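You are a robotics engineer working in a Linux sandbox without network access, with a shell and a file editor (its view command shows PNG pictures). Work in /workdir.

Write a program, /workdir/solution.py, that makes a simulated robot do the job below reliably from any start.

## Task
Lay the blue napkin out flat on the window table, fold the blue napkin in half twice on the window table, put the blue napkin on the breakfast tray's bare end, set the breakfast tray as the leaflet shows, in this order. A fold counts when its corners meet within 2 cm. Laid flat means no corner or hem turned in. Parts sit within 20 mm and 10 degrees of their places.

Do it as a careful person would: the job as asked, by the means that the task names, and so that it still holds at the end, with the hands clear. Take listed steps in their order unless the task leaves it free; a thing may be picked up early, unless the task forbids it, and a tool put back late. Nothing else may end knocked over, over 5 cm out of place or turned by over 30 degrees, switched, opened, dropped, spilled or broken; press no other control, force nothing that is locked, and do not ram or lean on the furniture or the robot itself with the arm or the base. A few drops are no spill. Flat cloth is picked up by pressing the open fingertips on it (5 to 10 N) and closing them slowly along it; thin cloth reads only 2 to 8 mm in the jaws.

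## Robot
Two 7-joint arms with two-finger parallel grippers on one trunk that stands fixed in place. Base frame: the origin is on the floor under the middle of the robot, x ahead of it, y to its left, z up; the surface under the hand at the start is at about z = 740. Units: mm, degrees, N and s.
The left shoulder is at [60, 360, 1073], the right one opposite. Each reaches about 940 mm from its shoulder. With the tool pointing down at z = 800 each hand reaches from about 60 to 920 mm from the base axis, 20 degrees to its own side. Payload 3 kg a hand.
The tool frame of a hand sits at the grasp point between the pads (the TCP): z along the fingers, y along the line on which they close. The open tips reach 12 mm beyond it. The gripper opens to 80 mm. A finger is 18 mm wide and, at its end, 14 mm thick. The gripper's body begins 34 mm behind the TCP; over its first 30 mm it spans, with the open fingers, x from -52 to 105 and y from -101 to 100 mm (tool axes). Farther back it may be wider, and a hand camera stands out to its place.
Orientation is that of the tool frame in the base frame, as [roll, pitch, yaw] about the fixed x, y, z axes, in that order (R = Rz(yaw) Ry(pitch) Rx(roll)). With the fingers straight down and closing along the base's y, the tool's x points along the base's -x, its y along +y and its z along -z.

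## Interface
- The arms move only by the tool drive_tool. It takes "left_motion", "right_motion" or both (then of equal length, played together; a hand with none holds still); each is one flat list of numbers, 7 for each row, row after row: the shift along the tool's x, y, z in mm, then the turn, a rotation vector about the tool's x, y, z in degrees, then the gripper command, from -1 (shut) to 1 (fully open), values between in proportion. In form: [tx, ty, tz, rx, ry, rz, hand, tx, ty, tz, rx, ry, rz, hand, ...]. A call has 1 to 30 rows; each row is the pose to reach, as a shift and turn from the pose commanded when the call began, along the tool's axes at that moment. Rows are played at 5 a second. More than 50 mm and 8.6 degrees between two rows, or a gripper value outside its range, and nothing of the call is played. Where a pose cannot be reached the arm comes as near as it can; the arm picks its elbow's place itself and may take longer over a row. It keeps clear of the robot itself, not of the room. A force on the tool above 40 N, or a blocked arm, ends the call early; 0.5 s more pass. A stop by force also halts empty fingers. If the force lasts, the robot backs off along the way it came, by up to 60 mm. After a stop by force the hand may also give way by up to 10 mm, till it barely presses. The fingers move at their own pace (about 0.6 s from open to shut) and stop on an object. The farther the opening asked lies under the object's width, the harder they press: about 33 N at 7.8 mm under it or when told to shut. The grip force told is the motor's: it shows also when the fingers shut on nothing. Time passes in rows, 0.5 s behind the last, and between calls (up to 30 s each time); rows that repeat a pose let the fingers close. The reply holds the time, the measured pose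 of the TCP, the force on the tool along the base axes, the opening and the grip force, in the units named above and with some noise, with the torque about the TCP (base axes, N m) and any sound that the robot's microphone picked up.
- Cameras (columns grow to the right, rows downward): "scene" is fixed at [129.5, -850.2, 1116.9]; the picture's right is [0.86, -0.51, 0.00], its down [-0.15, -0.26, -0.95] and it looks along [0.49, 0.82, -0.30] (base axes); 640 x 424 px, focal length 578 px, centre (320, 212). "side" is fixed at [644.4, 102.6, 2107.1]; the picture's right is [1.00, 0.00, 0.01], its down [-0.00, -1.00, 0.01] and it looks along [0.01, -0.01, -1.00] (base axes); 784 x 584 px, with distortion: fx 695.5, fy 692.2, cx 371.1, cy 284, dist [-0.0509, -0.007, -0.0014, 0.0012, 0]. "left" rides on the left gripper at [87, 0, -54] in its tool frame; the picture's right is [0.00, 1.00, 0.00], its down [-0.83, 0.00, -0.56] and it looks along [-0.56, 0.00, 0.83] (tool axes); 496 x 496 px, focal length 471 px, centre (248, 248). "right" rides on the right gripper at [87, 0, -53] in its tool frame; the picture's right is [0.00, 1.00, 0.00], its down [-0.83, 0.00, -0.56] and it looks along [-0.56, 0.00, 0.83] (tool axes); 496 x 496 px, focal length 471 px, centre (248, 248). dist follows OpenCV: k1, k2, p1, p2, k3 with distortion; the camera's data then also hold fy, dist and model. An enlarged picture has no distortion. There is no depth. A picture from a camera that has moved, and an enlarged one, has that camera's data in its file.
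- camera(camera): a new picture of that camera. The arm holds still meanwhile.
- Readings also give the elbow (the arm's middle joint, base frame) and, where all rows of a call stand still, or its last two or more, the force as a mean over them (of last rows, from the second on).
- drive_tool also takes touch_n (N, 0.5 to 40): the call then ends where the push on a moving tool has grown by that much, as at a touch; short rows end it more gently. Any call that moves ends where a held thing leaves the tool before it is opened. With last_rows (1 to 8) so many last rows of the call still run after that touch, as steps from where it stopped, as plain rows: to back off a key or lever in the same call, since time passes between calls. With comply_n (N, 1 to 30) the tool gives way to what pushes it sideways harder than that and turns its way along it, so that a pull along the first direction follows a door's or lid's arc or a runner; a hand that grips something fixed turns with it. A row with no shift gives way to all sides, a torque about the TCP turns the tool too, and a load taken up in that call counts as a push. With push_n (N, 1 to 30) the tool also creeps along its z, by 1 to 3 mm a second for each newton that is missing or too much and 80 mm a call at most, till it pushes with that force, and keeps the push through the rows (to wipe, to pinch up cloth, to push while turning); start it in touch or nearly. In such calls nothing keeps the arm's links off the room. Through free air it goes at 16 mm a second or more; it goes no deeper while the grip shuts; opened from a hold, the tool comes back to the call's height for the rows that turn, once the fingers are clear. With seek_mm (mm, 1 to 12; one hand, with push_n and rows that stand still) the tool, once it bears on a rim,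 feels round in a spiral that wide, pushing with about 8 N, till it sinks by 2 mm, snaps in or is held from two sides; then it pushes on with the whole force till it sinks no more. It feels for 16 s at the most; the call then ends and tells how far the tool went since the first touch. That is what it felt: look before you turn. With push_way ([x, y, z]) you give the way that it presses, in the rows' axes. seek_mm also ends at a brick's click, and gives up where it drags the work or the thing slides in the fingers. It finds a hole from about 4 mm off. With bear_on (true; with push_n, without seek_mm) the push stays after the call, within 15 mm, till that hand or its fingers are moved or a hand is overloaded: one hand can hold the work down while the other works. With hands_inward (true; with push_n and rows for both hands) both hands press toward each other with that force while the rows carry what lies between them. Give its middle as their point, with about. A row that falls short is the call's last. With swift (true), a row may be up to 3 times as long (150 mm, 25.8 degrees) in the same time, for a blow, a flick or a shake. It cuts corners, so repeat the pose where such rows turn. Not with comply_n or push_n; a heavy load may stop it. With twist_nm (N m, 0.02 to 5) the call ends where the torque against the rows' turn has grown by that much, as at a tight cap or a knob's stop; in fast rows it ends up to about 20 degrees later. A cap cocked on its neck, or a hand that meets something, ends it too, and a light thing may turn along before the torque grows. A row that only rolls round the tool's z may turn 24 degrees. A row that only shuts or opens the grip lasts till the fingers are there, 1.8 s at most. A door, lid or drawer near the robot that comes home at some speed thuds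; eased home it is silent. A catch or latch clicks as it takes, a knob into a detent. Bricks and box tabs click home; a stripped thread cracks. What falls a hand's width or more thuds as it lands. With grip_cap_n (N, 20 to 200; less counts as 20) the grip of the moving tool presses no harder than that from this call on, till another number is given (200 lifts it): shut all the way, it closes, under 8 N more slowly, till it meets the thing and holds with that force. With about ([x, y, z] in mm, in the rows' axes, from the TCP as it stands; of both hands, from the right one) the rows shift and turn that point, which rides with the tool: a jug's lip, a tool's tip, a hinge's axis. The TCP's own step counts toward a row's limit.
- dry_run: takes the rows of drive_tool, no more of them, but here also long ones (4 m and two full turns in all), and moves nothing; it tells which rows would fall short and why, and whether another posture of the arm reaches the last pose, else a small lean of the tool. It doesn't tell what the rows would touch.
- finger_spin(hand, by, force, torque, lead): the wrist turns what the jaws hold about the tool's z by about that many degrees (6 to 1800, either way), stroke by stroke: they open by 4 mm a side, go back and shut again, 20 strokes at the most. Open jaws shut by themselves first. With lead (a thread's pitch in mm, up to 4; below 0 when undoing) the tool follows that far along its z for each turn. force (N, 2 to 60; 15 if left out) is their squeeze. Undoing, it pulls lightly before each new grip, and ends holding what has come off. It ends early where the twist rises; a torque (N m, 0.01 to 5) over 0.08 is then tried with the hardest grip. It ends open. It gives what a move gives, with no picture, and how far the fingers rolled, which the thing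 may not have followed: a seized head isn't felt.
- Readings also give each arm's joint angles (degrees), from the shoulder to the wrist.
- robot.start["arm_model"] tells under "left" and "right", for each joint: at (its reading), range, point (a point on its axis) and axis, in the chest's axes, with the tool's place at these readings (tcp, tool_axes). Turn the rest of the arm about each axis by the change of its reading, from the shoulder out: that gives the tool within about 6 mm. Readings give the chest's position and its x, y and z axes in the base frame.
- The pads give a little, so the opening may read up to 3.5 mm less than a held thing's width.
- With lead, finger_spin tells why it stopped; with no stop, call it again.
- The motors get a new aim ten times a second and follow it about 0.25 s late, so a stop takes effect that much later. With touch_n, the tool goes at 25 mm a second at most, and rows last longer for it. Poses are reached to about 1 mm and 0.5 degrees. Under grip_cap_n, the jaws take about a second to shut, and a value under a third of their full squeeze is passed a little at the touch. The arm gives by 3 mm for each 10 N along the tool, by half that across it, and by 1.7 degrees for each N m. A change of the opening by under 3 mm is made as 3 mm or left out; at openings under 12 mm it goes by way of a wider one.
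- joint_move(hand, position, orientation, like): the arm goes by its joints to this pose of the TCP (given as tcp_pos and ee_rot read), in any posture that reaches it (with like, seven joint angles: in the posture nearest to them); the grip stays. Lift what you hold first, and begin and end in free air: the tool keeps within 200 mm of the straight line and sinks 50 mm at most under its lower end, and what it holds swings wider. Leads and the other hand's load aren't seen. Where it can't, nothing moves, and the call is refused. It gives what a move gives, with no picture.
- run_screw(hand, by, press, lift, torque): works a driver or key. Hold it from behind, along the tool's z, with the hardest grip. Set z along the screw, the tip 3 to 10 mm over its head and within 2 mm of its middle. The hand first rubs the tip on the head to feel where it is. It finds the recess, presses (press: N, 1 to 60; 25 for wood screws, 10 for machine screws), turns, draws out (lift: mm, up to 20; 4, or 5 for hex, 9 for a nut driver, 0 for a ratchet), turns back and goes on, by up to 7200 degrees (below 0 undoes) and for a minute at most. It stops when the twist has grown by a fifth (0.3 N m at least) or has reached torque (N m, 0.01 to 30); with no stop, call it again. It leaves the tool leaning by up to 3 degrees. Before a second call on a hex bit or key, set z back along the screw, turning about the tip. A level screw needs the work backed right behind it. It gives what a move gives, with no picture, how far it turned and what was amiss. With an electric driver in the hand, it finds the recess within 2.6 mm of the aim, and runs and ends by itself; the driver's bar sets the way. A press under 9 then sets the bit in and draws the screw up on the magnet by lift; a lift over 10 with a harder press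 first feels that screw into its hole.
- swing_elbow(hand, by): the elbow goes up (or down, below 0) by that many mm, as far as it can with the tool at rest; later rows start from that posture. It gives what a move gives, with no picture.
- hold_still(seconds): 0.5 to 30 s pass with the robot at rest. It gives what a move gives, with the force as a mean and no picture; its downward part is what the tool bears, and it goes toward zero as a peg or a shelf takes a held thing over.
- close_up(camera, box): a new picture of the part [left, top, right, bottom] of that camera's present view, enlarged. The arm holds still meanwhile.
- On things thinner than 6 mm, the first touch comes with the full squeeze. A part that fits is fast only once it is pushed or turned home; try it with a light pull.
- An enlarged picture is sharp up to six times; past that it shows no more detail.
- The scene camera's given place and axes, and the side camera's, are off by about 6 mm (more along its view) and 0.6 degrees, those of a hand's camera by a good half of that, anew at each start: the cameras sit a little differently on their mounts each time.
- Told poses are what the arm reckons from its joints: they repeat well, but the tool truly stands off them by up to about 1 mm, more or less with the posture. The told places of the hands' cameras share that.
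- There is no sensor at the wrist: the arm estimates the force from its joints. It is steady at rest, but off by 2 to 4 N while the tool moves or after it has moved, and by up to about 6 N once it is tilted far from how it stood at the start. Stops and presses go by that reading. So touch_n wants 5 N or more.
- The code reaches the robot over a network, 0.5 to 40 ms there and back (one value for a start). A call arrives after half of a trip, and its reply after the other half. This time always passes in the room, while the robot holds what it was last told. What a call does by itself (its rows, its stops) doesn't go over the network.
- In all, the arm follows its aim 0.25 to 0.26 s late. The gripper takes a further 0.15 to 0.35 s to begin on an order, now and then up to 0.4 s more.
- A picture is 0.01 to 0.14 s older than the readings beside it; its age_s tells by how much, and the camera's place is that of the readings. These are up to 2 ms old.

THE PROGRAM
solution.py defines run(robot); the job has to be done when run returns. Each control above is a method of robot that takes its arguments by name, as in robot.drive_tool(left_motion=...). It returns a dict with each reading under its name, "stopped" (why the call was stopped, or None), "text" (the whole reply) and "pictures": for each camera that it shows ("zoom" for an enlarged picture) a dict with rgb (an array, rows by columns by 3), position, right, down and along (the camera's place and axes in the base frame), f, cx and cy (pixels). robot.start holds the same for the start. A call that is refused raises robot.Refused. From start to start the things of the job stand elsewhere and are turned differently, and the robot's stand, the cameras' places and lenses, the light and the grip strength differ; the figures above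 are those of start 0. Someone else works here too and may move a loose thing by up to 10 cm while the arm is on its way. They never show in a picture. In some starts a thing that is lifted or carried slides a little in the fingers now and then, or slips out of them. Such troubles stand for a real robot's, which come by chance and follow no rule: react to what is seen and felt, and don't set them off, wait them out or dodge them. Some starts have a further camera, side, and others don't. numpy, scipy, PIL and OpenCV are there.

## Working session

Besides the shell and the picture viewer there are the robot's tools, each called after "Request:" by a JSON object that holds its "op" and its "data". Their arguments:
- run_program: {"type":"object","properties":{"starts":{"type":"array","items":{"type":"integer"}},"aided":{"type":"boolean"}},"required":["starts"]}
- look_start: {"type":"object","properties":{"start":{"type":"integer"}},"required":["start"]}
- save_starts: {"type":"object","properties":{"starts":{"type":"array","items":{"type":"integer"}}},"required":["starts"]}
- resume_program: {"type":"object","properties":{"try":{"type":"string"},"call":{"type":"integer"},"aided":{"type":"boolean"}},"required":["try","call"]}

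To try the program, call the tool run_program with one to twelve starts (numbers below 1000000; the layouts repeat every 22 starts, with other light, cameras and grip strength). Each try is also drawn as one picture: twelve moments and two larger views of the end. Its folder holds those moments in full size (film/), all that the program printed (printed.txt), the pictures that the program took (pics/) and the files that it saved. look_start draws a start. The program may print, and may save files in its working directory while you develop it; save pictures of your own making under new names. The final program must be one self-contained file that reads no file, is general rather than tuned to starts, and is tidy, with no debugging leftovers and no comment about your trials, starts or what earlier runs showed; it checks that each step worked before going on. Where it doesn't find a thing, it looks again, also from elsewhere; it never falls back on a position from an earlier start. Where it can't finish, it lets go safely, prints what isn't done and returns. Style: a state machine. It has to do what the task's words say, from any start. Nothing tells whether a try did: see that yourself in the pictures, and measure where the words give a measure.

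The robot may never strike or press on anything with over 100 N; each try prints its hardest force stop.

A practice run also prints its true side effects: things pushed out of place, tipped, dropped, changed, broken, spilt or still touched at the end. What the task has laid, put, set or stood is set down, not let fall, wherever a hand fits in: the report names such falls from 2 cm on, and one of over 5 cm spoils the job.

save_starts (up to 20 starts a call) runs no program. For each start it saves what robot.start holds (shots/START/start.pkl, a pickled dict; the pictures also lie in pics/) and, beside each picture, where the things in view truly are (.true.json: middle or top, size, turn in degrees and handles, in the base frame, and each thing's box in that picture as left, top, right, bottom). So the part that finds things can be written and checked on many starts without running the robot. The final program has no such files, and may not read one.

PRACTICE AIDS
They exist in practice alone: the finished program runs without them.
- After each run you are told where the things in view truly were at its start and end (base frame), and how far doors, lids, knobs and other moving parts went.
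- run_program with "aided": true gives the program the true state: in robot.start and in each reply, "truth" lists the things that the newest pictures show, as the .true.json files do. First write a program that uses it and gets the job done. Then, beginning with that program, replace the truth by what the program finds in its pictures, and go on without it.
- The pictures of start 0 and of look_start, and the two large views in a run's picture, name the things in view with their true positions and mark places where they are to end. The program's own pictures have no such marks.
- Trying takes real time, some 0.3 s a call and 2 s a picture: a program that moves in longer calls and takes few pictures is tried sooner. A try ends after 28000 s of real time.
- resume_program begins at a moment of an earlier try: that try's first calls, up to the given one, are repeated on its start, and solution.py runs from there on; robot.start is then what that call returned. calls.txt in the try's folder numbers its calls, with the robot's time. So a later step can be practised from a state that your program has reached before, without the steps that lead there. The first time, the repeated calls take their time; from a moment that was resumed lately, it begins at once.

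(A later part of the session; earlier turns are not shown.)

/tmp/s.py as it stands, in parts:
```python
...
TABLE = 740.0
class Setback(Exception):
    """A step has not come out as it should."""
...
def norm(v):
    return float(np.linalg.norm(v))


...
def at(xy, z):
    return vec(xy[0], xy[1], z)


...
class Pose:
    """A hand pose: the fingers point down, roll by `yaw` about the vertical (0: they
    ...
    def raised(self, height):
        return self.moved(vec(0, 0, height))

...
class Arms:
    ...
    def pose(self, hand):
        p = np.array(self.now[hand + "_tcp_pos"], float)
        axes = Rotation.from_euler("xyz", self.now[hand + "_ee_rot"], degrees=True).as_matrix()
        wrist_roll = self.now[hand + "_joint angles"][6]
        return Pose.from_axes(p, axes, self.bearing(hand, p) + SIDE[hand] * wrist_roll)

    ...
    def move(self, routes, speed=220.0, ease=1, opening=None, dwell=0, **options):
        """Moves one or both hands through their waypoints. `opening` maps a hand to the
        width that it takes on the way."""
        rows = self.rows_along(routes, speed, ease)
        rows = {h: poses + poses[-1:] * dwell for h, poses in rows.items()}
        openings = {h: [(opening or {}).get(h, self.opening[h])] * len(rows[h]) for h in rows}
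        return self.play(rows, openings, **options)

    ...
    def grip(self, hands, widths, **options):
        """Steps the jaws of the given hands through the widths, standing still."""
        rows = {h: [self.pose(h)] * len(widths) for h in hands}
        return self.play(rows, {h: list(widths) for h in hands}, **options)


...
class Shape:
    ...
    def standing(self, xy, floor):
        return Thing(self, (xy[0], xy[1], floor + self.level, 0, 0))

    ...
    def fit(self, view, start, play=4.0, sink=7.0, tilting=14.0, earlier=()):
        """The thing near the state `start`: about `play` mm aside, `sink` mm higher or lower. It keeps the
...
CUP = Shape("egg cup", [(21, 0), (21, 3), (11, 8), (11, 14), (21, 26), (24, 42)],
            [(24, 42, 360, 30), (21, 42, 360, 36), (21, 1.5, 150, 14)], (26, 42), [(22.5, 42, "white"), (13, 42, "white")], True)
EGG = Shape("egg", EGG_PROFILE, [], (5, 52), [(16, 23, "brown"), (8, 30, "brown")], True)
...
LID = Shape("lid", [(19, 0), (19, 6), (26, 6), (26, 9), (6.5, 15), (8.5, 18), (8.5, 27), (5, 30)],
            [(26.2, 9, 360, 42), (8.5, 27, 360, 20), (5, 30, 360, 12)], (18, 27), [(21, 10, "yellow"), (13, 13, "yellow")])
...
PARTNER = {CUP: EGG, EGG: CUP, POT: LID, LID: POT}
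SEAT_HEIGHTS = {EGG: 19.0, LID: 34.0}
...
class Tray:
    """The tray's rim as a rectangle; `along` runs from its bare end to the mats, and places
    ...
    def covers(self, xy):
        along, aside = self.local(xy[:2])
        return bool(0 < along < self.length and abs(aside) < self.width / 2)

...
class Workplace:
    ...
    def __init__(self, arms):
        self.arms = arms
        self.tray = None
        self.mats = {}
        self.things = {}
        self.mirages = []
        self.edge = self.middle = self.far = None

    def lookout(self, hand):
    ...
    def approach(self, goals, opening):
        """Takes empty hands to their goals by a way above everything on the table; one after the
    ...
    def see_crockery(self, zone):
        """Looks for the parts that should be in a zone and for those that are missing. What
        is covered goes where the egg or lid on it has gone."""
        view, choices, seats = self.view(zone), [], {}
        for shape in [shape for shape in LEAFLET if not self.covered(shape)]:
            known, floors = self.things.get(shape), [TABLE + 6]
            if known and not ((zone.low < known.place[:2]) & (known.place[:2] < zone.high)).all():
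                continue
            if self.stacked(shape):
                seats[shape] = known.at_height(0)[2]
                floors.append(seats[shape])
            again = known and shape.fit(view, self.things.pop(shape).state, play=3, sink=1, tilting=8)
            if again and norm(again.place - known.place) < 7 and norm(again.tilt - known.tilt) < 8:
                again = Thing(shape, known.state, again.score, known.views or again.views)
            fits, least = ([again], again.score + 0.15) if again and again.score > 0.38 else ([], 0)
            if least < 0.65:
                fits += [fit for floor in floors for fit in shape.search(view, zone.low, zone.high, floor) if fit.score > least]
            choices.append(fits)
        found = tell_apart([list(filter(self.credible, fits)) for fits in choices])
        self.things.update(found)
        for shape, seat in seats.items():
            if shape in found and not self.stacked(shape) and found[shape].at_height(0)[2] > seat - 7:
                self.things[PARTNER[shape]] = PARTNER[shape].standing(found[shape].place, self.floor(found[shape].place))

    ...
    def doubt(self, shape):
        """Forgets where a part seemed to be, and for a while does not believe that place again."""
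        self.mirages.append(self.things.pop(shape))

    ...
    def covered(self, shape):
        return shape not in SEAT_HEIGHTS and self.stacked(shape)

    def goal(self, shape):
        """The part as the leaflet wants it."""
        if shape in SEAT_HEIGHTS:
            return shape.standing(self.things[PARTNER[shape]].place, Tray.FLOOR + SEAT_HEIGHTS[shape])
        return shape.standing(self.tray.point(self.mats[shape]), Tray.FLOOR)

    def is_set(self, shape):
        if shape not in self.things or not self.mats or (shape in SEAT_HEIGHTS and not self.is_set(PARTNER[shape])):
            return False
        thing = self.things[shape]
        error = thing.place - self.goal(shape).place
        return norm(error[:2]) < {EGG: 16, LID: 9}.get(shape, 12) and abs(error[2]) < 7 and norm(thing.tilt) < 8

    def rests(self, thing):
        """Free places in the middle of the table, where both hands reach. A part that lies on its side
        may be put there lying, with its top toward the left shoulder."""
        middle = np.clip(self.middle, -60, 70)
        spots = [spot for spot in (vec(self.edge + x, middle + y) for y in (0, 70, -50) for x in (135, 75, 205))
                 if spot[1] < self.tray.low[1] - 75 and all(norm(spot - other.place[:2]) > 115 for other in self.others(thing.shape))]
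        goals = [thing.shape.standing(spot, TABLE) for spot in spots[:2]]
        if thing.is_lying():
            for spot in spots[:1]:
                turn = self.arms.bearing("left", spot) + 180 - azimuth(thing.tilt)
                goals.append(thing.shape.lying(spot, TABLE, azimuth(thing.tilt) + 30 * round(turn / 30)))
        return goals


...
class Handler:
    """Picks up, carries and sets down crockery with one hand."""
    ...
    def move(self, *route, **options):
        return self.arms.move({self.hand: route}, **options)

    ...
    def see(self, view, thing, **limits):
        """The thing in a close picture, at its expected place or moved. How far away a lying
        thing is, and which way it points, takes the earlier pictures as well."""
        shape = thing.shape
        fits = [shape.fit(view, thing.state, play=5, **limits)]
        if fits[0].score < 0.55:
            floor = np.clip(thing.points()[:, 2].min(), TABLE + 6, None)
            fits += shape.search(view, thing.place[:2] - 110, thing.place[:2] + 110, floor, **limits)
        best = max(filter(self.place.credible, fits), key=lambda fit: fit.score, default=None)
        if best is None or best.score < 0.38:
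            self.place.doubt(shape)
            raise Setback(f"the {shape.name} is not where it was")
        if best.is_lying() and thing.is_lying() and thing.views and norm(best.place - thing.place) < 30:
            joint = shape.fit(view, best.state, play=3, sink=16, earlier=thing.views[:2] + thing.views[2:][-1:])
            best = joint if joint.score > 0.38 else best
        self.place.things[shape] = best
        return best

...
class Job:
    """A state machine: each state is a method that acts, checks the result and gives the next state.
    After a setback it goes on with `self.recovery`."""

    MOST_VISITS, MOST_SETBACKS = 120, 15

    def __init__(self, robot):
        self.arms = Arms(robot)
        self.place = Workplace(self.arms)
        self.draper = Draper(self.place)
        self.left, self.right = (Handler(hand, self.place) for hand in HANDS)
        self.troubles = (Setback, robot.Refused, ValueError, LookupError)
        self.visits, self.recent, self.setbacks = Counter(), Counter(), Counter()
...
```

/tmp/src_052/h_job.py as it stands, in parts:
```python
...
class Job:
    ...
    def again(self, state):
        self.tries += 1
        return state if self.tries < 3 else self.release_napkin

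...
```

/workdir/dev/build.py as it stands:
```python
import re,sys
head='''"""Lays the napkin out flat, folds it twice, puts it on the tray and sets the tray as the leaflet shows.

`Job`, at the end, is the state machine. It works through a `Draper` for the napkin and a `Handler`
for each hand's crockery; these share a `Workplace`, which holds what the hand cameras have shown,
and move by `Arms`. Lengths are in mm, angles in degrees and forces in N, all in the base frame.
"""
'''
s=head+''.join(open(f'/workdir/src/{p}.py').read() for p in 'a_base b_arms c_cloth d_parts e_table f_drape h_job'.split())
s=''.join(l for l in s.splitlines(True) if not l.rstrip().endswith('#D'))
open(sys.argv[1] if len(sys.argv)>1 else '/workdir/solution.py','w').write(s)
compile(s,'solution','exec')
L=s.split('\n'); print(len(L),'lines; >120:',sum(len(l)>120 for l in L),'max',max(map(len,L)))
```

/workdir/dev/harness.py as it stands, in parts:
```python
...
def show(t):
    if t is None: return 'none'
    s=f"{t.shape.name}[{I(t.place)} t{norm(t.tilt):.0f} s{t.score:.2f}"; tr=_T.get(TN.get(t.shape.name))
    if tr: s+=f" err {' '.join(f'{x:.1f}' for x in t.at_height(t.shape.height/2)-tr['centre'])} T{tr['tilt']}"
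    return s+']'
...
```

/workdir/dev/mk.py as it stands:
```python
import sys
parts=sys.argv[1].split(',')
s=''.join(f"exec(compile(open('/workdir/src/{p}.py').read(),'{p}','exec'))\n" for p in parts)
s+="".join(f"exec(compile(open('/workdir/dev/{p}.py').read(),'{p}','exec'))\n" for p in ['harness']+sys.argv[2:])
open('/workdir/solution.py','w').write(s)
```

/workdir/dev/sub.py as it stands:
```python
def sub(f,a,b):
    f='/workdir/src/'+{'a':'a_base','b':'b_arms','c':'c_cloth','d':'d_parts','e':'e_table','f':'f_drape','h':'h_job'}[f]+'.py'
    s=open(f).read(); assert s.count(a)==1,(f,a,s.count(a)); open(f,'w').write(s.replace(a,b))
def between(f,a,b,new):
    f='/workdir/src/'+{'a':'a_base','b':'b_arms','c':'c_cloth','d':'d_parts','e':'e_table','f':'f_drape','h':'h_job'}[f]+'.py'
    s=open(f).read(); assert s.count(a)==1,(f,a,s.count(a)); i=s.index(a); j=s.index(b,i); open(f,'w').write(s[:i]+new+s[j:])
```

```bash
cd /workdir; cat dev/e13.py; echo ------; cat dev/e14.py; echo -----; awk '{printf "%s:%s%s ", $1,int($2),substr($4,1,2)} END{print ""}' runs/059_start1010/calls.txt | cut -c2900-6200; echo; awk 'NR>960{printf "%s:%s%s ", $1,int($2),substr($4,1,2)} END{print ""}' runs/059_start1011/calls.txt
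```

```text
def dev_stop(job,name): return job.arms.now['clock']>480 or name=='inspect_napkin'
FAULT={0:(EGG,0),2:(EGG,1),14:(CUP,0),15:(POT,0),17:(LID,0),20:(BOWL,0),9:(EGG,0),4:(CUP,1)}.get(START%22)
_carry=Handler.carry; _play=Arms.play; _st=dict(n=0,on=False)
def carry(h,end,rise):
    if FAULT and h.hold.thing.shape is FAULT[0]:
        _st['on']=_st['n']==FAULT[1]; _st['n']+=1
    return _carry(h,end,rise)
def play(a,rows,op,**k):
    if _st['on']:
        _st['on']=False; log('FAULT'); op={h:o[:6]+[80]*len(o[6:]) for h,o in op.items()}
    return _play(a,rows,op,**k)
Handler.carry=carry; Arms.play=play
def run(robot):
    j=Job(robot); j.run(j.survey); a=j.arms
    c=np.array(_T['blue napkin']['centre'][:2]); p=Pose(at(c,TABLE+9))
    j.place.approach({'left':p.raised(70)},70); a.move({'left':[p]},touch_n=8); a.grip(['left'],[40,20,0,0])
    a.move({'left':[a.pose('left').raised(260),Pose((360,c[1]+60,1000))]}); a.grip(['left'],[80,80,80])
    j.recovery=j.release_part; j.review=j.finish
    j.run(j.inspect_setting); log('END',*[show(t) for t in j.place.things.values()])
------
def dev_stop(job,name): return name=='inspect_setting' or (name in('take_hem','take_corner') and job.arms.now['clock']>480) or job.arms.now['clock']>800
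-----
308:570dr 309:573dr 310:576dr 311:576ca 312:579dr 313:579ca 314:579ca 315:579cl 316:583dr 317:583ca 318:584dr 319:587dr 320:588dr 321:595dr 322:596dr 323:598dr 324:600dr 325:601dr 326:607dr 327:607ca 328:608dr 329:610dr 330:612dr 331:614dr 332:615dr 333:617dr 334:619dr 335:620dr 336:622dr 337:622ca 338:623dr 339:625dr 340:627dr 341:628dr 342:629dr 343:632dr 344:633dr 345:635dr 346:636dr 347:636ca 348:638dr 349:640dr 350:642dr 351:643dr 352:644dr 353:647dr 354:648dr 355:650dr 356:651dr 357:651ca 358:653dr 359:655dr 360:657dr 361:658dr 362:659dr 363:661dr 364:663dr 365:664dr 366:666dr 367:666ca 368:669dr 369:669ca 370:669ca 371:669cl 372:673dr 373:673ca 374:674dr 375:676dr 376:678dr 377:679dr 378:680dr 379:683dr 380:684dr 381:686dr 382:687dr 383:687ca 384:689dr 385:691dr 386:692dr 387:697dr 388:698dr 389:698ca 390:700dr 391:702dr 392:703dr 393:704dr 394:706dr 395:709jo 396:710dr 397:710ca 398:710ca 399:710cl 400:712ca 401:712ca 402:712cl 403:715ca 404:715cl 405:717ca 406:717cl 407:717ca 408:717ca 409:718cl 410:720ca 411:720cl 412:721ca 413:721cl 414:722ca 415:722ca 416:722cl 417:724ca 418:724cl 419:727dr 420:727ca 421:727cl 422:731dr 423:731ca 424:731ca 425:731cl 426:733ca 427:733cl 428:736dr 429:736ca 430:737cl 431:742dr 432:742ca 433:742cl 434:748dr 435:748ca 436:754dr 437:754ca 438:756dr 439:758dr 440:760dr 441:762dr 442:763dr 443:765dr 444:765ca 445:765ca 446:765cl 447:767ca 448:767cl 449:771dr 450:771ca 451:771cl 452:776dr 453:776ca 454:776cl 455:782dr 456:782ca 457:785dr 458:785ca 459:787dr 460:787ca 461:789dr 462:789ca 463:792dr 464:792ca 465:792ca 466:792cl 467:797dr 468:797ca 469:800dr 470:800ca 471:802dr 472:804dr 473:806dr 474:808dr 475:810dr 476:813dr 477:813ca 478:813ca 479:814cl 480:816ca 481:816cl 482:819dr 483:819ca 484:819cl 485:823dr 486:823ca 487:823cl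 488:825ca 489:825ca 490:825cl 491:828ca 492:828cl 493:831dr 494:831ca 495:831cl 496:835dr 497:835ca 498:835cl 499:841dr 500:841ca 501:844dr 502:845ca 503:847dr 504:847ca 505:849dr 506:849ca 507:850dr 508:852dr 509:854dr 510:856dr 511:857dr 512:859dr 513:862jo 514:863dr 515:863ca 516:863ca 517:863cl 518:865ca 519:865cl 520:869dr 521:869ca 522:869cl 523:873dr 524:873ca 525:873cl 526:879dr 527:879ca 528:882dr 529:882ca 530:885dr 531:885ca 532:887dr 533:887ca 534:891dr 535:891ca 536:891ca 537:891cl 538:895dr 539:895ca 540:899dr 541:899ca 542:899ca 543:899cl 544:903dr 545:903ca 546:907dr 547:907ca 548:909dr 549:909ca 550:911dr 551:911ca 552:915dr 553:918jo 554:918ca 555:918ca 556:918cl 557:921dr 558:921ca 559:924dr 560:924ca 561:927dr 562:930jo 563:932dr 564:932ca 565:938dr 566:938ca 567:943dr 568:944ca 569:944ca 570:944cl 571:947dr 572:947ca 573:950dr 574:950ca 575:955dr 576:955ca 577:955ca 578:955cl 579:957ca 580:957cl 581:961dr 582:961ca 583:961cl 584:965dr 585:965ca 586:965cl 587:971dr 588:971ca 589:975dr 590:975ca 591:977dr 592:977ca 593:980dr 594:980ca 595:985dr 596:985ca 597:985ca 598:985cl 599:985ca 600:985ca 601:985cl 602:988ca 603:988cl 604:991dr 605:991ca 606:991cl 607:996dr 608:996ca 609:996cl 

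961:1914ca 962:1918dr 963:1919dr 964:1921dr 965:1923dr 966:1924dr 967:1926dr 968:1930jo 969:1932dr 970:1933dr 971:1935dr 972:1937dr 973:1940dr 974:1944dr 975:1948dr 976:1949dr 977:1951dr 978:1952dr 979:1956jo 980:1957dr 981:1957ca 982:1957ca 983:1957ca 984:1958ca 985:1958cl 986:1958ca 987:1958cl 988:1966dr 989:1966ca 990:1968dr 991:1970dr 992:1972dr 993:1978dr 994:1979dr 995:1981dr 996:1983dr 997:1985dr 998:1988dr 999:1988ca 1000:1988ca 1001:1988cl 1002:1988ca 1003:1988cl 1004:1992dr 1005:1992ca 1006:1993dr 1007:1996dr 1008:1998dr 1009:2003dr 1010:2004dr 1011:2006dr 1012:2008dr 1013:2010dr 1014:2014dr 1015:2017dr 1016:2017ca 1017:2018dr 1018:2021dr 1019:2023dr 1020:2027dr 1021:2028dr 1022:2030dr 1023:2032dr 1024:2033dr 1025:2036dr 1026:2036ca 1027:2037ca 1028:2037cl 1029:2037ca 1030:2037cl 1031:2042dr 1032:2042ca 1033:2045dr 1034:2047dr 1035:2049dr 1036:2053dr 1037:2054dr 1038:2057dr 1039:2059dr 1040:2060dr 1041:2063dr 1042:2067dr 1043:2067ca 1044:2068dr 1045:2070dr 1046:2072dr 1047:2079dr 1048:2082dr 1049:2083dr 1050:2083ca 1051:2085dr 1052:2086dr 1053:2087dr 1054:2087ca 1055:2089dr 1056:2090dr 1057:2092dr 1058:2092ca 1059:2093dr 1060:2094dr 1061:2096dr 1062:2097dr 1063:2104dr 1064:2105dr 1065:2105ca 1066:2105ca 1067:2105cl 1068:2106ca 1069:2106ca 1070:2106cl 1071:2106ca 1072:2106ca 1073:2107cl 1074:2107ca 1075:2107ca 1076:2107cl 1077:2107ca 1078:2107ca 1079:2107cl 1080:2107ca 1081:2107ca 1082:2108cl 1083:2108ca 1084:2108ca 1085:2108cl 1086:2108ca 1087:2108ca 1088:2108cl 1089:2108ca 1090:2108ca 1091:2108cl 1092:2109ca 1093:2109ca 1094:2109cl 1095:2109ca 1096:2109ca 1097:2109cl 1098:2109ca 1099:2109ca 1100:2109cl 1101:2110ca 1102:2110ca 1103:2110cl 1104:2110ca 1105:2110ca 1106:2110cl 1107:2110ca 1108:2110ca 1109:2110cl 1110:2111ca 1111:2111ca 1112:2111cl 1113:2111ca 1114:2111ca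 1115:2111cl 
```

View /workdir/runs/059_start1010/film.png

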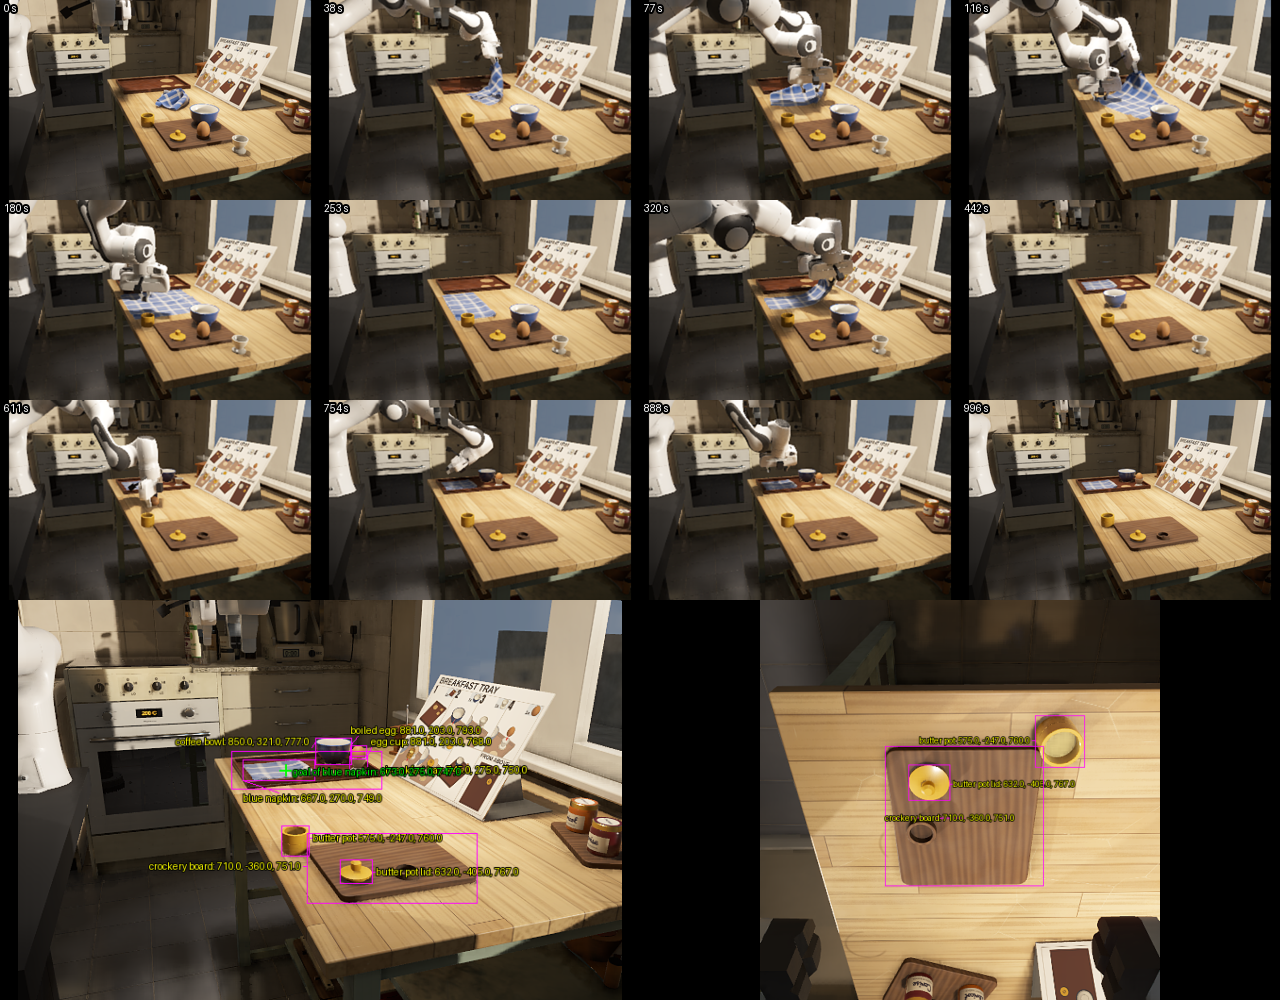

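View /workdir/runs/059_start1011/film.png

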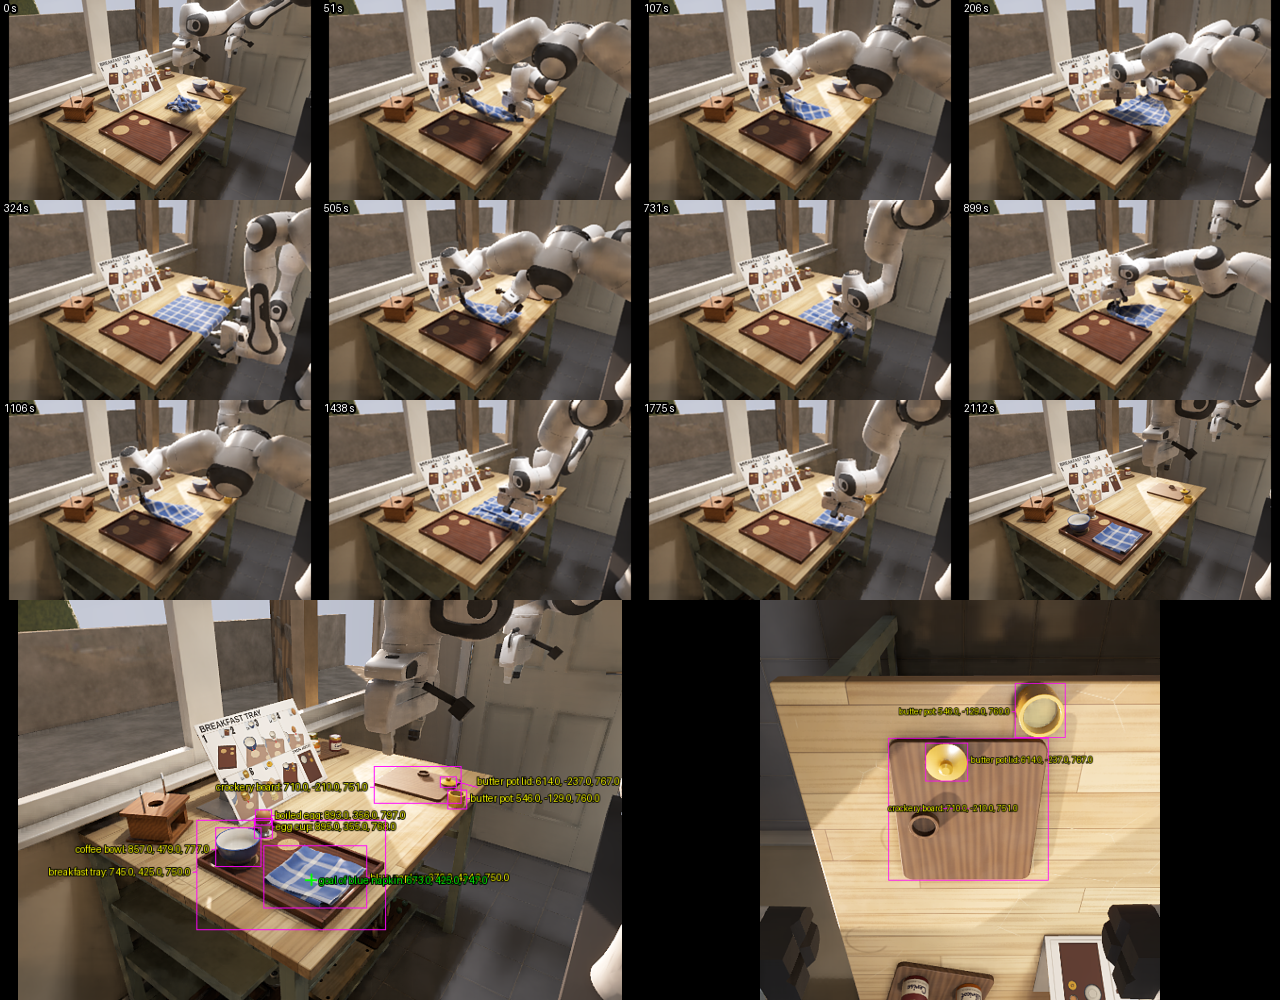

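```bash
cd /workdir; python - <<'E'
exec(open('/workdir/dev/sub.py').read())
between('e','    def is_set(self, shape):','    def rests(','''    def is_set(self, shape, strict=True):
        """Whether the part is in its place. Only what a hand can still correct is judged strictly."""
        if shape not in self.things or not self.mats or (shape in SEAT_HEIGHTS and not self.is_set(PARTNER[shape])):
            return False
        thing = self.things[shape]
        error = thing.place - self.goal(shape).place
        if not strict or shape in self.out_of_reach or self.covered(shape):
            return norm(error[:2]) < 18 and (shape is EGG or norm(thing.tilt) < 12)
        return norm(error[:2]) < {EGG: 16, LID: 9}.get(shape, 12) and abs(error[2]) < 7 and norm(thing.tilt) < 8

''')
sub('e','        self.mirages = []\n','        self.mirages = []\n        self.out_of_reach = set()\n')
sub('h','''        place.doubt(shape)
        raise Setback(f"neither hand can take the {shape.name}")''','''        if place.is_set(shape, strict=False):
            place.out_of_reach.add(shape)
        else:
            place.doubt(shape)
        raise Setback(f"neither hand can take the {shape.name}")''')
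sub('h','MOST_VISITS, MOST_SETBACKS = 120, 15','MOST_VISITS, MOST_SETBACKS = 150, 15')
sub('e','''            fits, least = ([again], again.score + 0.15)''','''            log('again', show(again), 'bare', show(PARTNER[shape].fit(view, self.things[PARTNER[shape]].state, play=3, sink=1, tilting=0))) if shape in seats else 0 #D
            fits, least = ([again], again.score + 0.15)''')
E
cat > dev/e19.py <<'E'
import time
_T0=time.time()
def dev_stop(job,name): return job.arms.now['clock']>420 or name=='inspect_napkin' or time.time()-_T0>660
_put=Handler.put; _st=dict(n=0)
def put(h,goal):
    if START==1011 and goal.shape is CUP and h.place.tray.covers(goal.place) and not _st['n']:
        _st['n']=1; goal=CUP.standing(goal.place[:2]+(10,0),Tray.FLOOR)
    return _put(h,goal)
Handler.put=put
def run(robot):
    j=Job(robot); j.run(j.survey); a=j.arms
    c=np.array(_T['blue napkin']['centre'][:2]); p=Pose(at(c,TABLE+9))
    j.place.approach({'left':p.raised(70)},70); a.move({'left':[p]},touch_n=8); a.grip(['left'],[40,20,0,0])
    a.move({'left':[a.pose('left').raised(260),Pose((360,c[1]+60,1000))]}); a.grip(['left'],[80,80,80])
    j.recovery=j.release_part; j.review=j.finish
    j.run(j.inspect_setting); log('END',round(time.time()-_T0),*[show(t) for t in j.place.things.values()])
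E
python dev/mk.py a_base,b_arms,c_cloth,d_parts,e_table,f_drape,h_job e19; python dev/build.py /tmp/s.py
```

```text
2108 lines; >120: 0 max 120
```

Request:
{"op": "run_program", "data": {"starts": [1010,1011], "aided": true}}

```text
start 1010: the program ran to its end; ended at 267 s after 162 calls; force stops 0; side effects: napkin on the floor; picture: runs/060_start1010/film.png
truly, at the start (base frame, mm): blue napkin middle [765.0, -26.0, 758.0], its own corners [[758.0, 8.0, 741.0], [855.0, 34.0, 743.0], [709.0, -93.0, 741.0], [655.0, -81.0, 754.0]], 21% lying open; window table top [925.0, -50.0, 740.0], turned -90.0 degrees; breakfast tray's bare end top [673.0, 275.0, 747.0], turned -90.0 degrees; coffee bowl middle [765.0, -325.0, 782.0], turned -90.0 degrees; egg cup middle [790.0, -515.0, 761.0], turned -173.0 degrees; butter pot middle [575.0, -247.0, 760.0], turned -71.0 degrees; boiled egg middle [715.0, -420.0, 780.0], turned -90.0 degrees; butter pot lid middle [632.0, -405.0, 767.0], turned -90.0 degrees; breakfast tray middle [745.0, 275.0, 750.0], turned -90.0 degrees; crockery board middle [710.0, -360.0, 751.0], turned -90.0 degrees
truly, at the end (base frame, mm): blue napkin middle [358.0, 122.0, 12.0], its own corners [[347.0, 190.0, 25.0], [292.0, 214.0, 1.0], [421.0, 73.0, 5.0], [359.0, 27.0, 1.0]], 29% lying open; window table top [925.0, -50.0, 740.0], turned -90.0 degrees; breakfast tray's bare end top [673.0, 275.0, 747.0], turned -90.0 degrees; coffee bowl middle [850.0, 323.0, 777.0], turned -92.0 degrees; egg cup middle [879.0, 203.0, 768.0], turned -107.0 degrees; butter pot middle [806.0, 206.0, 767.0], turned -41.0 degrees; boiled egg middle [879.0, 203.0, 793.0], turned -137.0 degrees; butter pot lid middle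 [632.0, -405.0, 767.0], turned -90.0 degrees; breakfast tray middle [745.0, 275.0, 750.0], turned -90.0 degrees; breakfast leaflet middle [1077.0, -12.0, 873.0], turned -87.0 degrees; coffee mill case middle [1146.0, 349.0, 816.0], turned -68.0 degrees; crockery board middle [710.0, -360.0, 751.0], turned -90.0 degrees
set_part: the part has slipped out
set_part: the part has slipped out
set_part: the egg is not where it was

start 1011: the program ran to its end; ended at 230 s after 132 calls; force stops 0; side effects: napkin on the floor; picture: runs/060_start1011/film.png
truly, at the start (base frame, mm): blue napkin middle [741.0, 91.0, 758.0], its own corners [[763.0, 126.0, 741.0], [825.0, 158.0, 746.0], [693.0, 47.0, 755.0], [644.0, 24.0, 745.0]], 20% lying open; window table top [925.0, 100.0, 740.0], turned -90.0 degrees; breakfast tray's bare end top [673.0, 425.0, 747.0], turned -90.0 degrees; coffee bowl middle [765.0, -175.0, 782.0], turned -90.0 degrees; egg cup middle [806.0, -349.0, 761.0], turned -108.0 degrees; butter pot middle [546.0, -129.0, 760.0], turned 178.0 degrees; boiled egg middle [715.0, -270.0, 780.0], turned -90.0 degrees; butter pot lid middle [614.0, -237.0, 767.0], turned -34.0 degrees; crockery board middle [710.0, -210.0, 751.0], turned -90.0 degrees; breakfast tray middle [745.0, 425.0, 750.0], turned -90.0 degrees
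truly, at the end (base frame, mm): blue napkin middle [368.0, 131.0, 13.0], its own corners [[410.0, 159.0, 1.0], [413.0, 231.0, 1.0], [331.0, 35.0, 1.0], [207.0, 69.0, 7.0]], 35% lying open; window table top [925.0, 100.0, 740.0], turned -90.0 degrees; breakfast tray's bare end top [673.0, 425.0, 747.0], turned -90.0 degrees; coffee bowl middle [858.0, 473.0, 777.0], turned -29.0 degrees; egg cup middle [897.0, 353.0, 768.0], turned -47.0 degrees; butter pot middle [812.0, 355.0, 767.0], turned -92.0 degrees; boiled egg middle [898.0, 353.0, 793.0], turned -48.0 degrees; butter pot lid middle [812.0, 354.0, 795.0], turned -33.0 degrees; breakfast tray middle [745.0, 425.0, 750.0], turned -90.0 degrees; crockery board middle [710.0, -210.0, 751.0], turned -90.0 degrees
```

```bash
cd /workdir; for s in 1010 1011; do echo == $s; grep -v -E "NOTE|felt|edge |carry level" runs/060_start$s/log.txt | cut -c1-200 | tail -n 62; done
```

```text
== 1010
#55 98s see egg cup[791 -515 782 t0 s0.64 err 1.0 -0.3 -0.2 T0]
#55 98s plan right 791 -515 780 0 0 0 0.6 to 659 -48 782 0 0
#58 104s grasped egg cup 46.5 egg cup[791 -515 782 t0 s0.64 err 1.0 -0.3 -0.2 T0]
#61 113s down egg cup -0.0
#63 116s put egg cup[659 -48 782 t0 s1.00 err 0.4 0.0 0.0 T0]
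#63 116s plan left 659 -48 780 -30 23 -13 8.0 to 879 205 789 0 0
#66 122s see egg cup[660 -48 781 t0 s0.66 err 0.9 -0.3 -0.9 T0]
#66 122s plan left 660 -48 779 -30 23 -13 8.0 to 879 205 789 0 0
#69 128s grasped egg cup 45.9 egg cup[660 -48 781 t0 s0.66 err 1.9 -0.3 -0.9 T0]
#72 135s down egg cup -0.3
#74 138s put egg cup[879 205 789 t0 s1.00 err -1.0 2.0 0.0 T0]
#78 141s crockery bowl[851 326 808 t0 s0.81 err 0.9 3.4 0.5 T0] egg cup[879 205 789 t0 s0.63 err -1.0 2.0 0.0 T0]
#80 141s crockery egg[718 -421 776 t0 s0.69 err 3.3 -0.9 0.0 T0] butter pot[577 -248 779 t0 s0.67 err 1.9 -1.1 -0.9 T0] lid[633 -406 762 t0 s0.53 err 1.4 -1.0 1.0 T0]
#80 141s plan right 718 -421 784 15 0 0 0.3 to 659 -48 763 0 0
#82 145s see egg[716 -420 776 t0 s0.75 err 1.2 -0.3 0.5 T0]
#82 145s plan right 716 -420 784 15 0 0 0.3 to 659 -48 763 0 0
#85 151s grasped egg 39.9 egg[716 -420 776 t0 s0.75 err 1.2 -0.3 -0.5 T0]
#86 153s   STOP stopped in row 7 (right hand): the held thing left the tool; the commanded pose is now the measured one L[490 264 1100|-0] w79.5 fz2 R[697 -298 808|25] w2.6 fz1
#88 156s SETBACK the part has slipped out L[490 264 1100|-0] w79.5 fz2 R[696 -298 863|25] w62.0 fz-1
#92 158s crockery bowl[851 326 808 t0 s0.80 err 0.9 3.4 0.5 T0] egg cup[879 205 789 t0 s0.64 err -1.0 2.0 0.0 T0]
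#94 158s crockery egg[691 -311 774 t98 s0.75 err 0.1 -0.9 0.4 T91] butter pot[577 -248 779 t0 s0.70 err 1.9 -1.1 -0.9 T0] lid[633 -406 762 t0 s0.54 err 1.4 -1.0 1.0 T0]
#96 158s crockery egg[691 -311 774 t98 s0.76 err 0.1 -0.9 0.4 T91] butter pot[577 -248 779 t0 s0.69 err 1.9 -1.1 -0.9 T0] lid[633 -406 762 t0 s0.54 err 1.4 -1.0 1.0 T0]
#96 158s plan right 689 -303 773 109 4 -13 4.0 to 659 -48 761 -68 59
#98 166s see egg[692 -308 774 t93 s0.73 err 0.5 1.2 0.4 T91]
#98 166s joint egg[692 -308 773 t90 s0.67 err 0.5 1.2 -0.1 T91]
#98 166s plan right 689 -301 773 111 2 -5 3.7 to 659 -48 761 -70 57
#101 172s grasped egg 40.3 egg[692 -308 773 t90 s0.67 err 0.5 1.2 0.9 T91]
#104 179s down egg -0.1
#106 182s put egg[659 -48 761 t90 s1.00 err -0.7 0.5 1.0 T90]
#106 182s plan left 653 -43 761 -39 19 -16 22.6 to 879 205 789 0 0
#109 190s see egg[662 -49 759 t92 s0.82 err 1.4 -1.0 -1.0 T90]
#109 190s plan left 655 -44 759 -39 21 -17 24.8 to 879 205 789 0 0
#112 195s grasped egg 40.3 egg[662 -49 759 t92 s0.82 err 1.4 0.0 -1.0 T90]
#113 197s   STOP stopped in row 5 (left hand): the held thing left the tool; the commanded pose is now the measured one L[681 -17 802|-54] w30.4 fz-1 R[470 -366 1122|-0] w79.9 fz-1
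#115 200s SETBACK the part has slipped out L[671 -25 856|-53] w61.4 fz-1 R[470 -366 1122|-0] w79.9 fz-0
#119 203s crockery bowl[851 326 808 t0 s0.80 err 0.9 3.4 0.5 T0] egg cup[879 205 789 t0 s0.63 err -1.0 2.0 0.0 T0]
#121 203s crockery egg[786 -286 767 t91 s0.37 err 119.7 -241.1 7.1 T90] butter pot[577 -248 779 t0 s0.68 err 1.9 -1.1 -0.9 T0] lid[633 -406 762 t0 s0.54 err 1.4 -1.0 1.0 T0]
#123 203s crockery egg[777 -287 774 t94 s0.38 err 110.5 -243.1 13.6 T90] butter pot[577 -248 779 t0 s0.70 err 1.9 -1.1 -0.9 T0] lid[633 -406 762 t0 s0.54 err 1.4 -1.0 1.0 T0]
#123 203s plan right 769 -287 773 1 10 0 2.8 to 659 -48 761 -79 43
#125 210s see egg[781 -284 764 t95 s0.11 err 123.1 -240.7 3.5 T90]
#125 210s SETBACK the egg is not where it was L[491 265 1100|-0] w79.5 fz-1 R[768 -288 828|1] w79.9 fz-1
#129 214s crockery bowl[851 326 808 t0 s0.81 err 0.9 3.4 0.5 T0] egg cup[879 205 789 t0 s0.64 err -1.0 2.0 0.0 T0]
#131 214s crockery butter pot[577 -248 779 t0 s0.69 err 1.9 -1.1 -0.9 T0] lid[633 -406 762 t0 s0.53 err 1.4 -1.0 1.0 T0]
#134 218s crockery egg[665 -47 760 t93 s0.82 err -0.4 -0.3 -0.1 T90]
#134 218s plan left 659 -42 760 -41 16 -14 23.5 to 879 205 789 0 0
#136 222s see egg[666 -47 759 t91 s0.85 err 1.0 -0.5 -1.4 T90]
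#136 222s joint egg[666 -47 759 t91 s0.84 err 0.8 -0.4 -1.4 T90]
#136 222s plan left 660 -42 759 -40 20 -17 23.1 to 879 205 789 0 0
#139 227s grasped egg 40.3 egg[666 -47 759 t91 s0.84 err 1.8 -0.4 -1.4 T90]
#142 233s seat visible 0.0
#144 236s down egg 5.7
#146 239s put egg[879 205 789 t0 s1.00 err 0.0 2.0 0.0 T1]
#150 244s again egg[879 205 789 t0 s0.47 err 0.0 2.0 0.0 T1] bare egg cup[880 203 788 t0 s0.18 err 1.0 -0.1 -1.0 T0]
#150 244s crockery bowl[851 326 808 t0 s0.81 err 0.9 3.4 0.5 T0] egg[879 205 789 t0 s0.47 err 0.0 2.0 0.0 T1]
#152 244s crockery butter pot[577 -248 779 t0 s0.69 err 1.9 -1.1 -0.9 T0] lid[633 -406 762 t0 s0.53 err 1.4 -1.0 1.0 T0]
#152 244s plan left 577 -248 774 -15 6 -2 4.4 to 805 207 787 0 0
#154 250s see butter pot[575 -247 779 t0 s0.65 err 0.2 0.2 -0.7 T0]
#154 250s plan left 575 -247 774 -15 6 -2 4.4 to 805 207 787 0 0
#157 255s grasped butter pot 49.8 butter pot[575 -247 779 t0 s0.65 err 0.2 0.2 -0.7 T0]
#160 264s down butter pot -0.7
#162 267s put butter pot[805 207 787 t0 s1.00 err -0.8 0.9 0.0 T0]
#162 267s END 667 egg cup[879 205 789 t0 s0.64 err 0.0 2.0 0.0 T0] bowl[851 326 808 t0 s0.81 err 0.9 3.4 0.5 T0] egg[879 205 789 t0 s0.47 err 0.0 2.0 0.0 T1] lid[633 -406 762 t0 s0.53 err 1.4 -1.0 1.0
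== 1011
#28 50s see bowl[765 -174 813 t0 s0.68 err 0.1 1.3 0.0 T0]
#28 50s plan left 716 -174 804 -90 9 -19 6.3 to 858 475 808 0 0
#30 52s see bowl[765 -175 812 t0 s0.63 err 0.0 0.5 -0.2 T0]
#30 52s plan left 716 -175 803 -90 9 -26 7.0 to 858 475 808 0 0
#33 58s grasped bowl 4.4 bowl[765 -175 812 t0 s0.63 err 1.0 0.5 -1.2 T2]
#34 64s steer short 2 0 -4 -8 50 4 88 18 16 -53
#36 67s down bowl 2.0
#38 70s put bowl[858 475 808 t0 s1.00 err -0.3 2.3 0.5 T0]
#42 73s crockery bowl[858 475 808 t0 s0.68 err -0.3 2.3 0.5 T0]
#44 73s crockery egg cup[804 -348 781 t0 s0.63 err -1.5 1.1 -1.0 T0] egg[713 -270 776 t0 s0.71 err -2.2 0.2 -0.1 T0] butter pot[543 -130 780 t0 s0.52 err -2.6 -1.0 0.0 T0] lid[611 -237 762 t0 s0.52 er
#44 73s plan right 804 -348 779 15 0 0 0.5 to 660 70 782 0 0
#46 78s see egg cup[806 -349 782 t0 s0.71 err -0.0 -0.3 0.3 T0]
#46 78s plan right 806 -349 780 15 0 0 0.5 to 660 70 782 0 0
#49 84s grasped egg cup 46.5 egg cup[806 -349 782 t0 s0.71 err -0.0 -0.3 0.3 T0]
#52 92s down egg cup 0.4
#54 95s put egg cup[660 70 782 t0 s1.00 err -0.4 0.0 0.0 T0]
#54 95s plan left 660 70 780 -30 17 -10 5.8 to 889 353 789 0 0
#57 101s see egg cup[661 71 782 t0 s0.68 err 0.8 0.6 -0.2 T0]
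#57 101s plan left 661 71 780 -30 17 -10 5.8 to 889 353 789 0 0
#60 107s grasped egg cup 45.5 egg cup[661 71 782 t0 s0.68 err 0.8 -0.4 -0.2 T0]
#63 115s down egg cup -0.1
#65 118s put egg cup[899 353 789 t0 s1.00 err 0.6 -0.1 0.0 T0]
#69 121s crockery bowl[858 475 808 t0 s0.70 err -0.3 2.3 0.5 T0] egg cup[899 353 789 t0 s0.63 err 0.6 -0.1 0.0 T0]
#71 121s crockery egg[713 -270 776 t0 s0.69 err -2.2 0.2 -0.1 T0] butter pot[543 -130 780 t0 s0.50 err -2.6 -1.0 0.0 T0] lid[611 -237 762 t0 s0.52 err -3.1 -0.2 1.0 T0]
#71 121s plan right 713 -270 784 30 0 0 0.3 to 660 70 763 0 0
#73 125s see egg[715 -271 777 t0 s0.79 err -0.2 -0.6 0.5 T0]
#73 125s plan right 715 -271 785 30 0 0 0.3 to 660 70 763 0 0
#76 131s grasped egg 41.2 egg[715 -271 777 t0 s0.79 err -0.2 -0.6 0.5 T0]
#79 138s down egg 0.0
#81 142s put egg[660 70 763 t0 s1.00 err 0.6 -1.0 0.0 T0]
#81 142s plan left 660 70 771 -45 14 -14 4.5 to 899 353 789 0 0
#84 149s see egg[661 69 761 t0 s0.91 err 2.3 -2.3 -1.7 T0]
#84 149s plan left 661 69 769 -45 14 -14 4.5 to 899 353 789 0 0
#87 157s grasped egg 40.2 egg[661 69 761 t0 s0.91 err 1.3 -2.3 -1.7 T0]
#90 162s seat visible 1.0
#90 162s see egg cup[898 353 789 t0 s0.72 err 0.3 -0.4 -0.3 T0]
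#92 165s down egg 6.6
#94 169s put egg[898 353 789 t0 s1.00 err 0.3 -0.4 0.0 T6]
#98 172s again egg[906 351 789 t0 s0.53 err 8.3 -2.2 -0.2 T6] bare egg cup[904 351 789 t0 s0.19 err 7.4 -2.3 0.4 T0]
#98 172s crockery bowl[858 475 808 t0 s0.68 err -0.3 2.3 0.5 T0] egg[906 351 789 t0 s0.53 err 8.3 -2.2 -0.2 T6]
#100 172s crockery butter pot[543 -130 780 t0 s0.51 err -2.6 -1.0 0.0 T0] lid[611 -237 762 t0 s0.53 err -3.1 -0.2 1.0 T0]
#100 172s plan left 543 -130 775 -60 0 0 2.6 to 812 355 787 0 0
#102 179s see butter pot[547 -129 780 t0 s0.67 err 0.8 -0.2 0.1 T0]
#102 179s plan left 547 -129 775 -60 0 0 2.6 to 812 355 787 0 0
#105 185s grasped butter pot 49.5 butter pot[547 -129 780 t0 s0.67 err -0.2 -0.2 0.1 T0]
#108 194s down butter pot 0.3
#110 198s put butter pot[812 355 787 t0 s1.00 err -0.4 0.1 0.0 T0]
#114 201s again egg[906 351 789 t0 s0.53 err 8.3 -2.2 -0.2 T6] bare egg cup[903 351 790 t0 s0.19 err 6.2 -1.9 0.7 T0]
#114 201s crockery bowl[858 475 808 t0 s0.70 err -0.3 2.3 0.5 T0] egg[906 351 789 t0 s0.53 err 8.3 -2.2 -0.2 T6] butter pot[812 355 787 t0 s0.69 err -0.4 0.1 0.0 T0]
#116 201s crockery lid[611 -237 762 t0 s0.53 err -3.1 -0.2 1.0 T0]
#116 201s plan left 611 -237 782 -45 9 -9 3.1 to 812 355 790 0 0
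#118 207s see lid[617 -240 759 t3 s0.66 err 2.9 -2.3 -1.9 T0]
#118 207s plan left 616 -239 779 -48 10 -12 3.6 to 812 355 790 0 0
#121 212s grasped lid 15.6 lid[617 -240 759 t3 s0.66 err 1.9 -3.3 -1.9 T0]
#124 220s seat visible 1.0
#124 220s see butter pot[813 355 787 t0 s0.60 err 0.5 -0.1 -0.3 T0]
#126 224s down lid 3.2
#128 227s put lid[813 355 790 t0 s1.00 err 0.5 0.9 1.0 T0]
#132 230s again egg[906 351 789 t0 s0.52 err 8.3 -2.2 -0.2 T6] bare egg cup[904 351 789 t0 s0.17 err 6.9 -2.4 0.4 T0]
#132 230s again lid[813 355 790 t0 s0.57 err 0.5 0.9 1.0 T0] bare butter pot[815 353 786 t0 s0.30 err 2.6 -2.0 -1.3 T0]
#132 230s crockery bowl[858 475 808 t0 s0.69 err -0.3 2.3 0.5 T0] egg[906 351 789 t0 s0.52 err 8.3 -2.2 -0.2 T6] lid[813 355 790 t0 s0.57 err 0.5 0.9 1.0 T0]
#132 230s END 630 egg cup[898 353 789 t0 s0.72 err 1.3 -0.4 -0.3 T0] butter pot[813 355 787 t0 s0.60 err 0.5 -0.1 -0.3 T0] bowl[858 475 808 t0 s0.69 err -0.3 2.3 0.5 T0] egg[906 351 789 t0 s0.52 err 8
```

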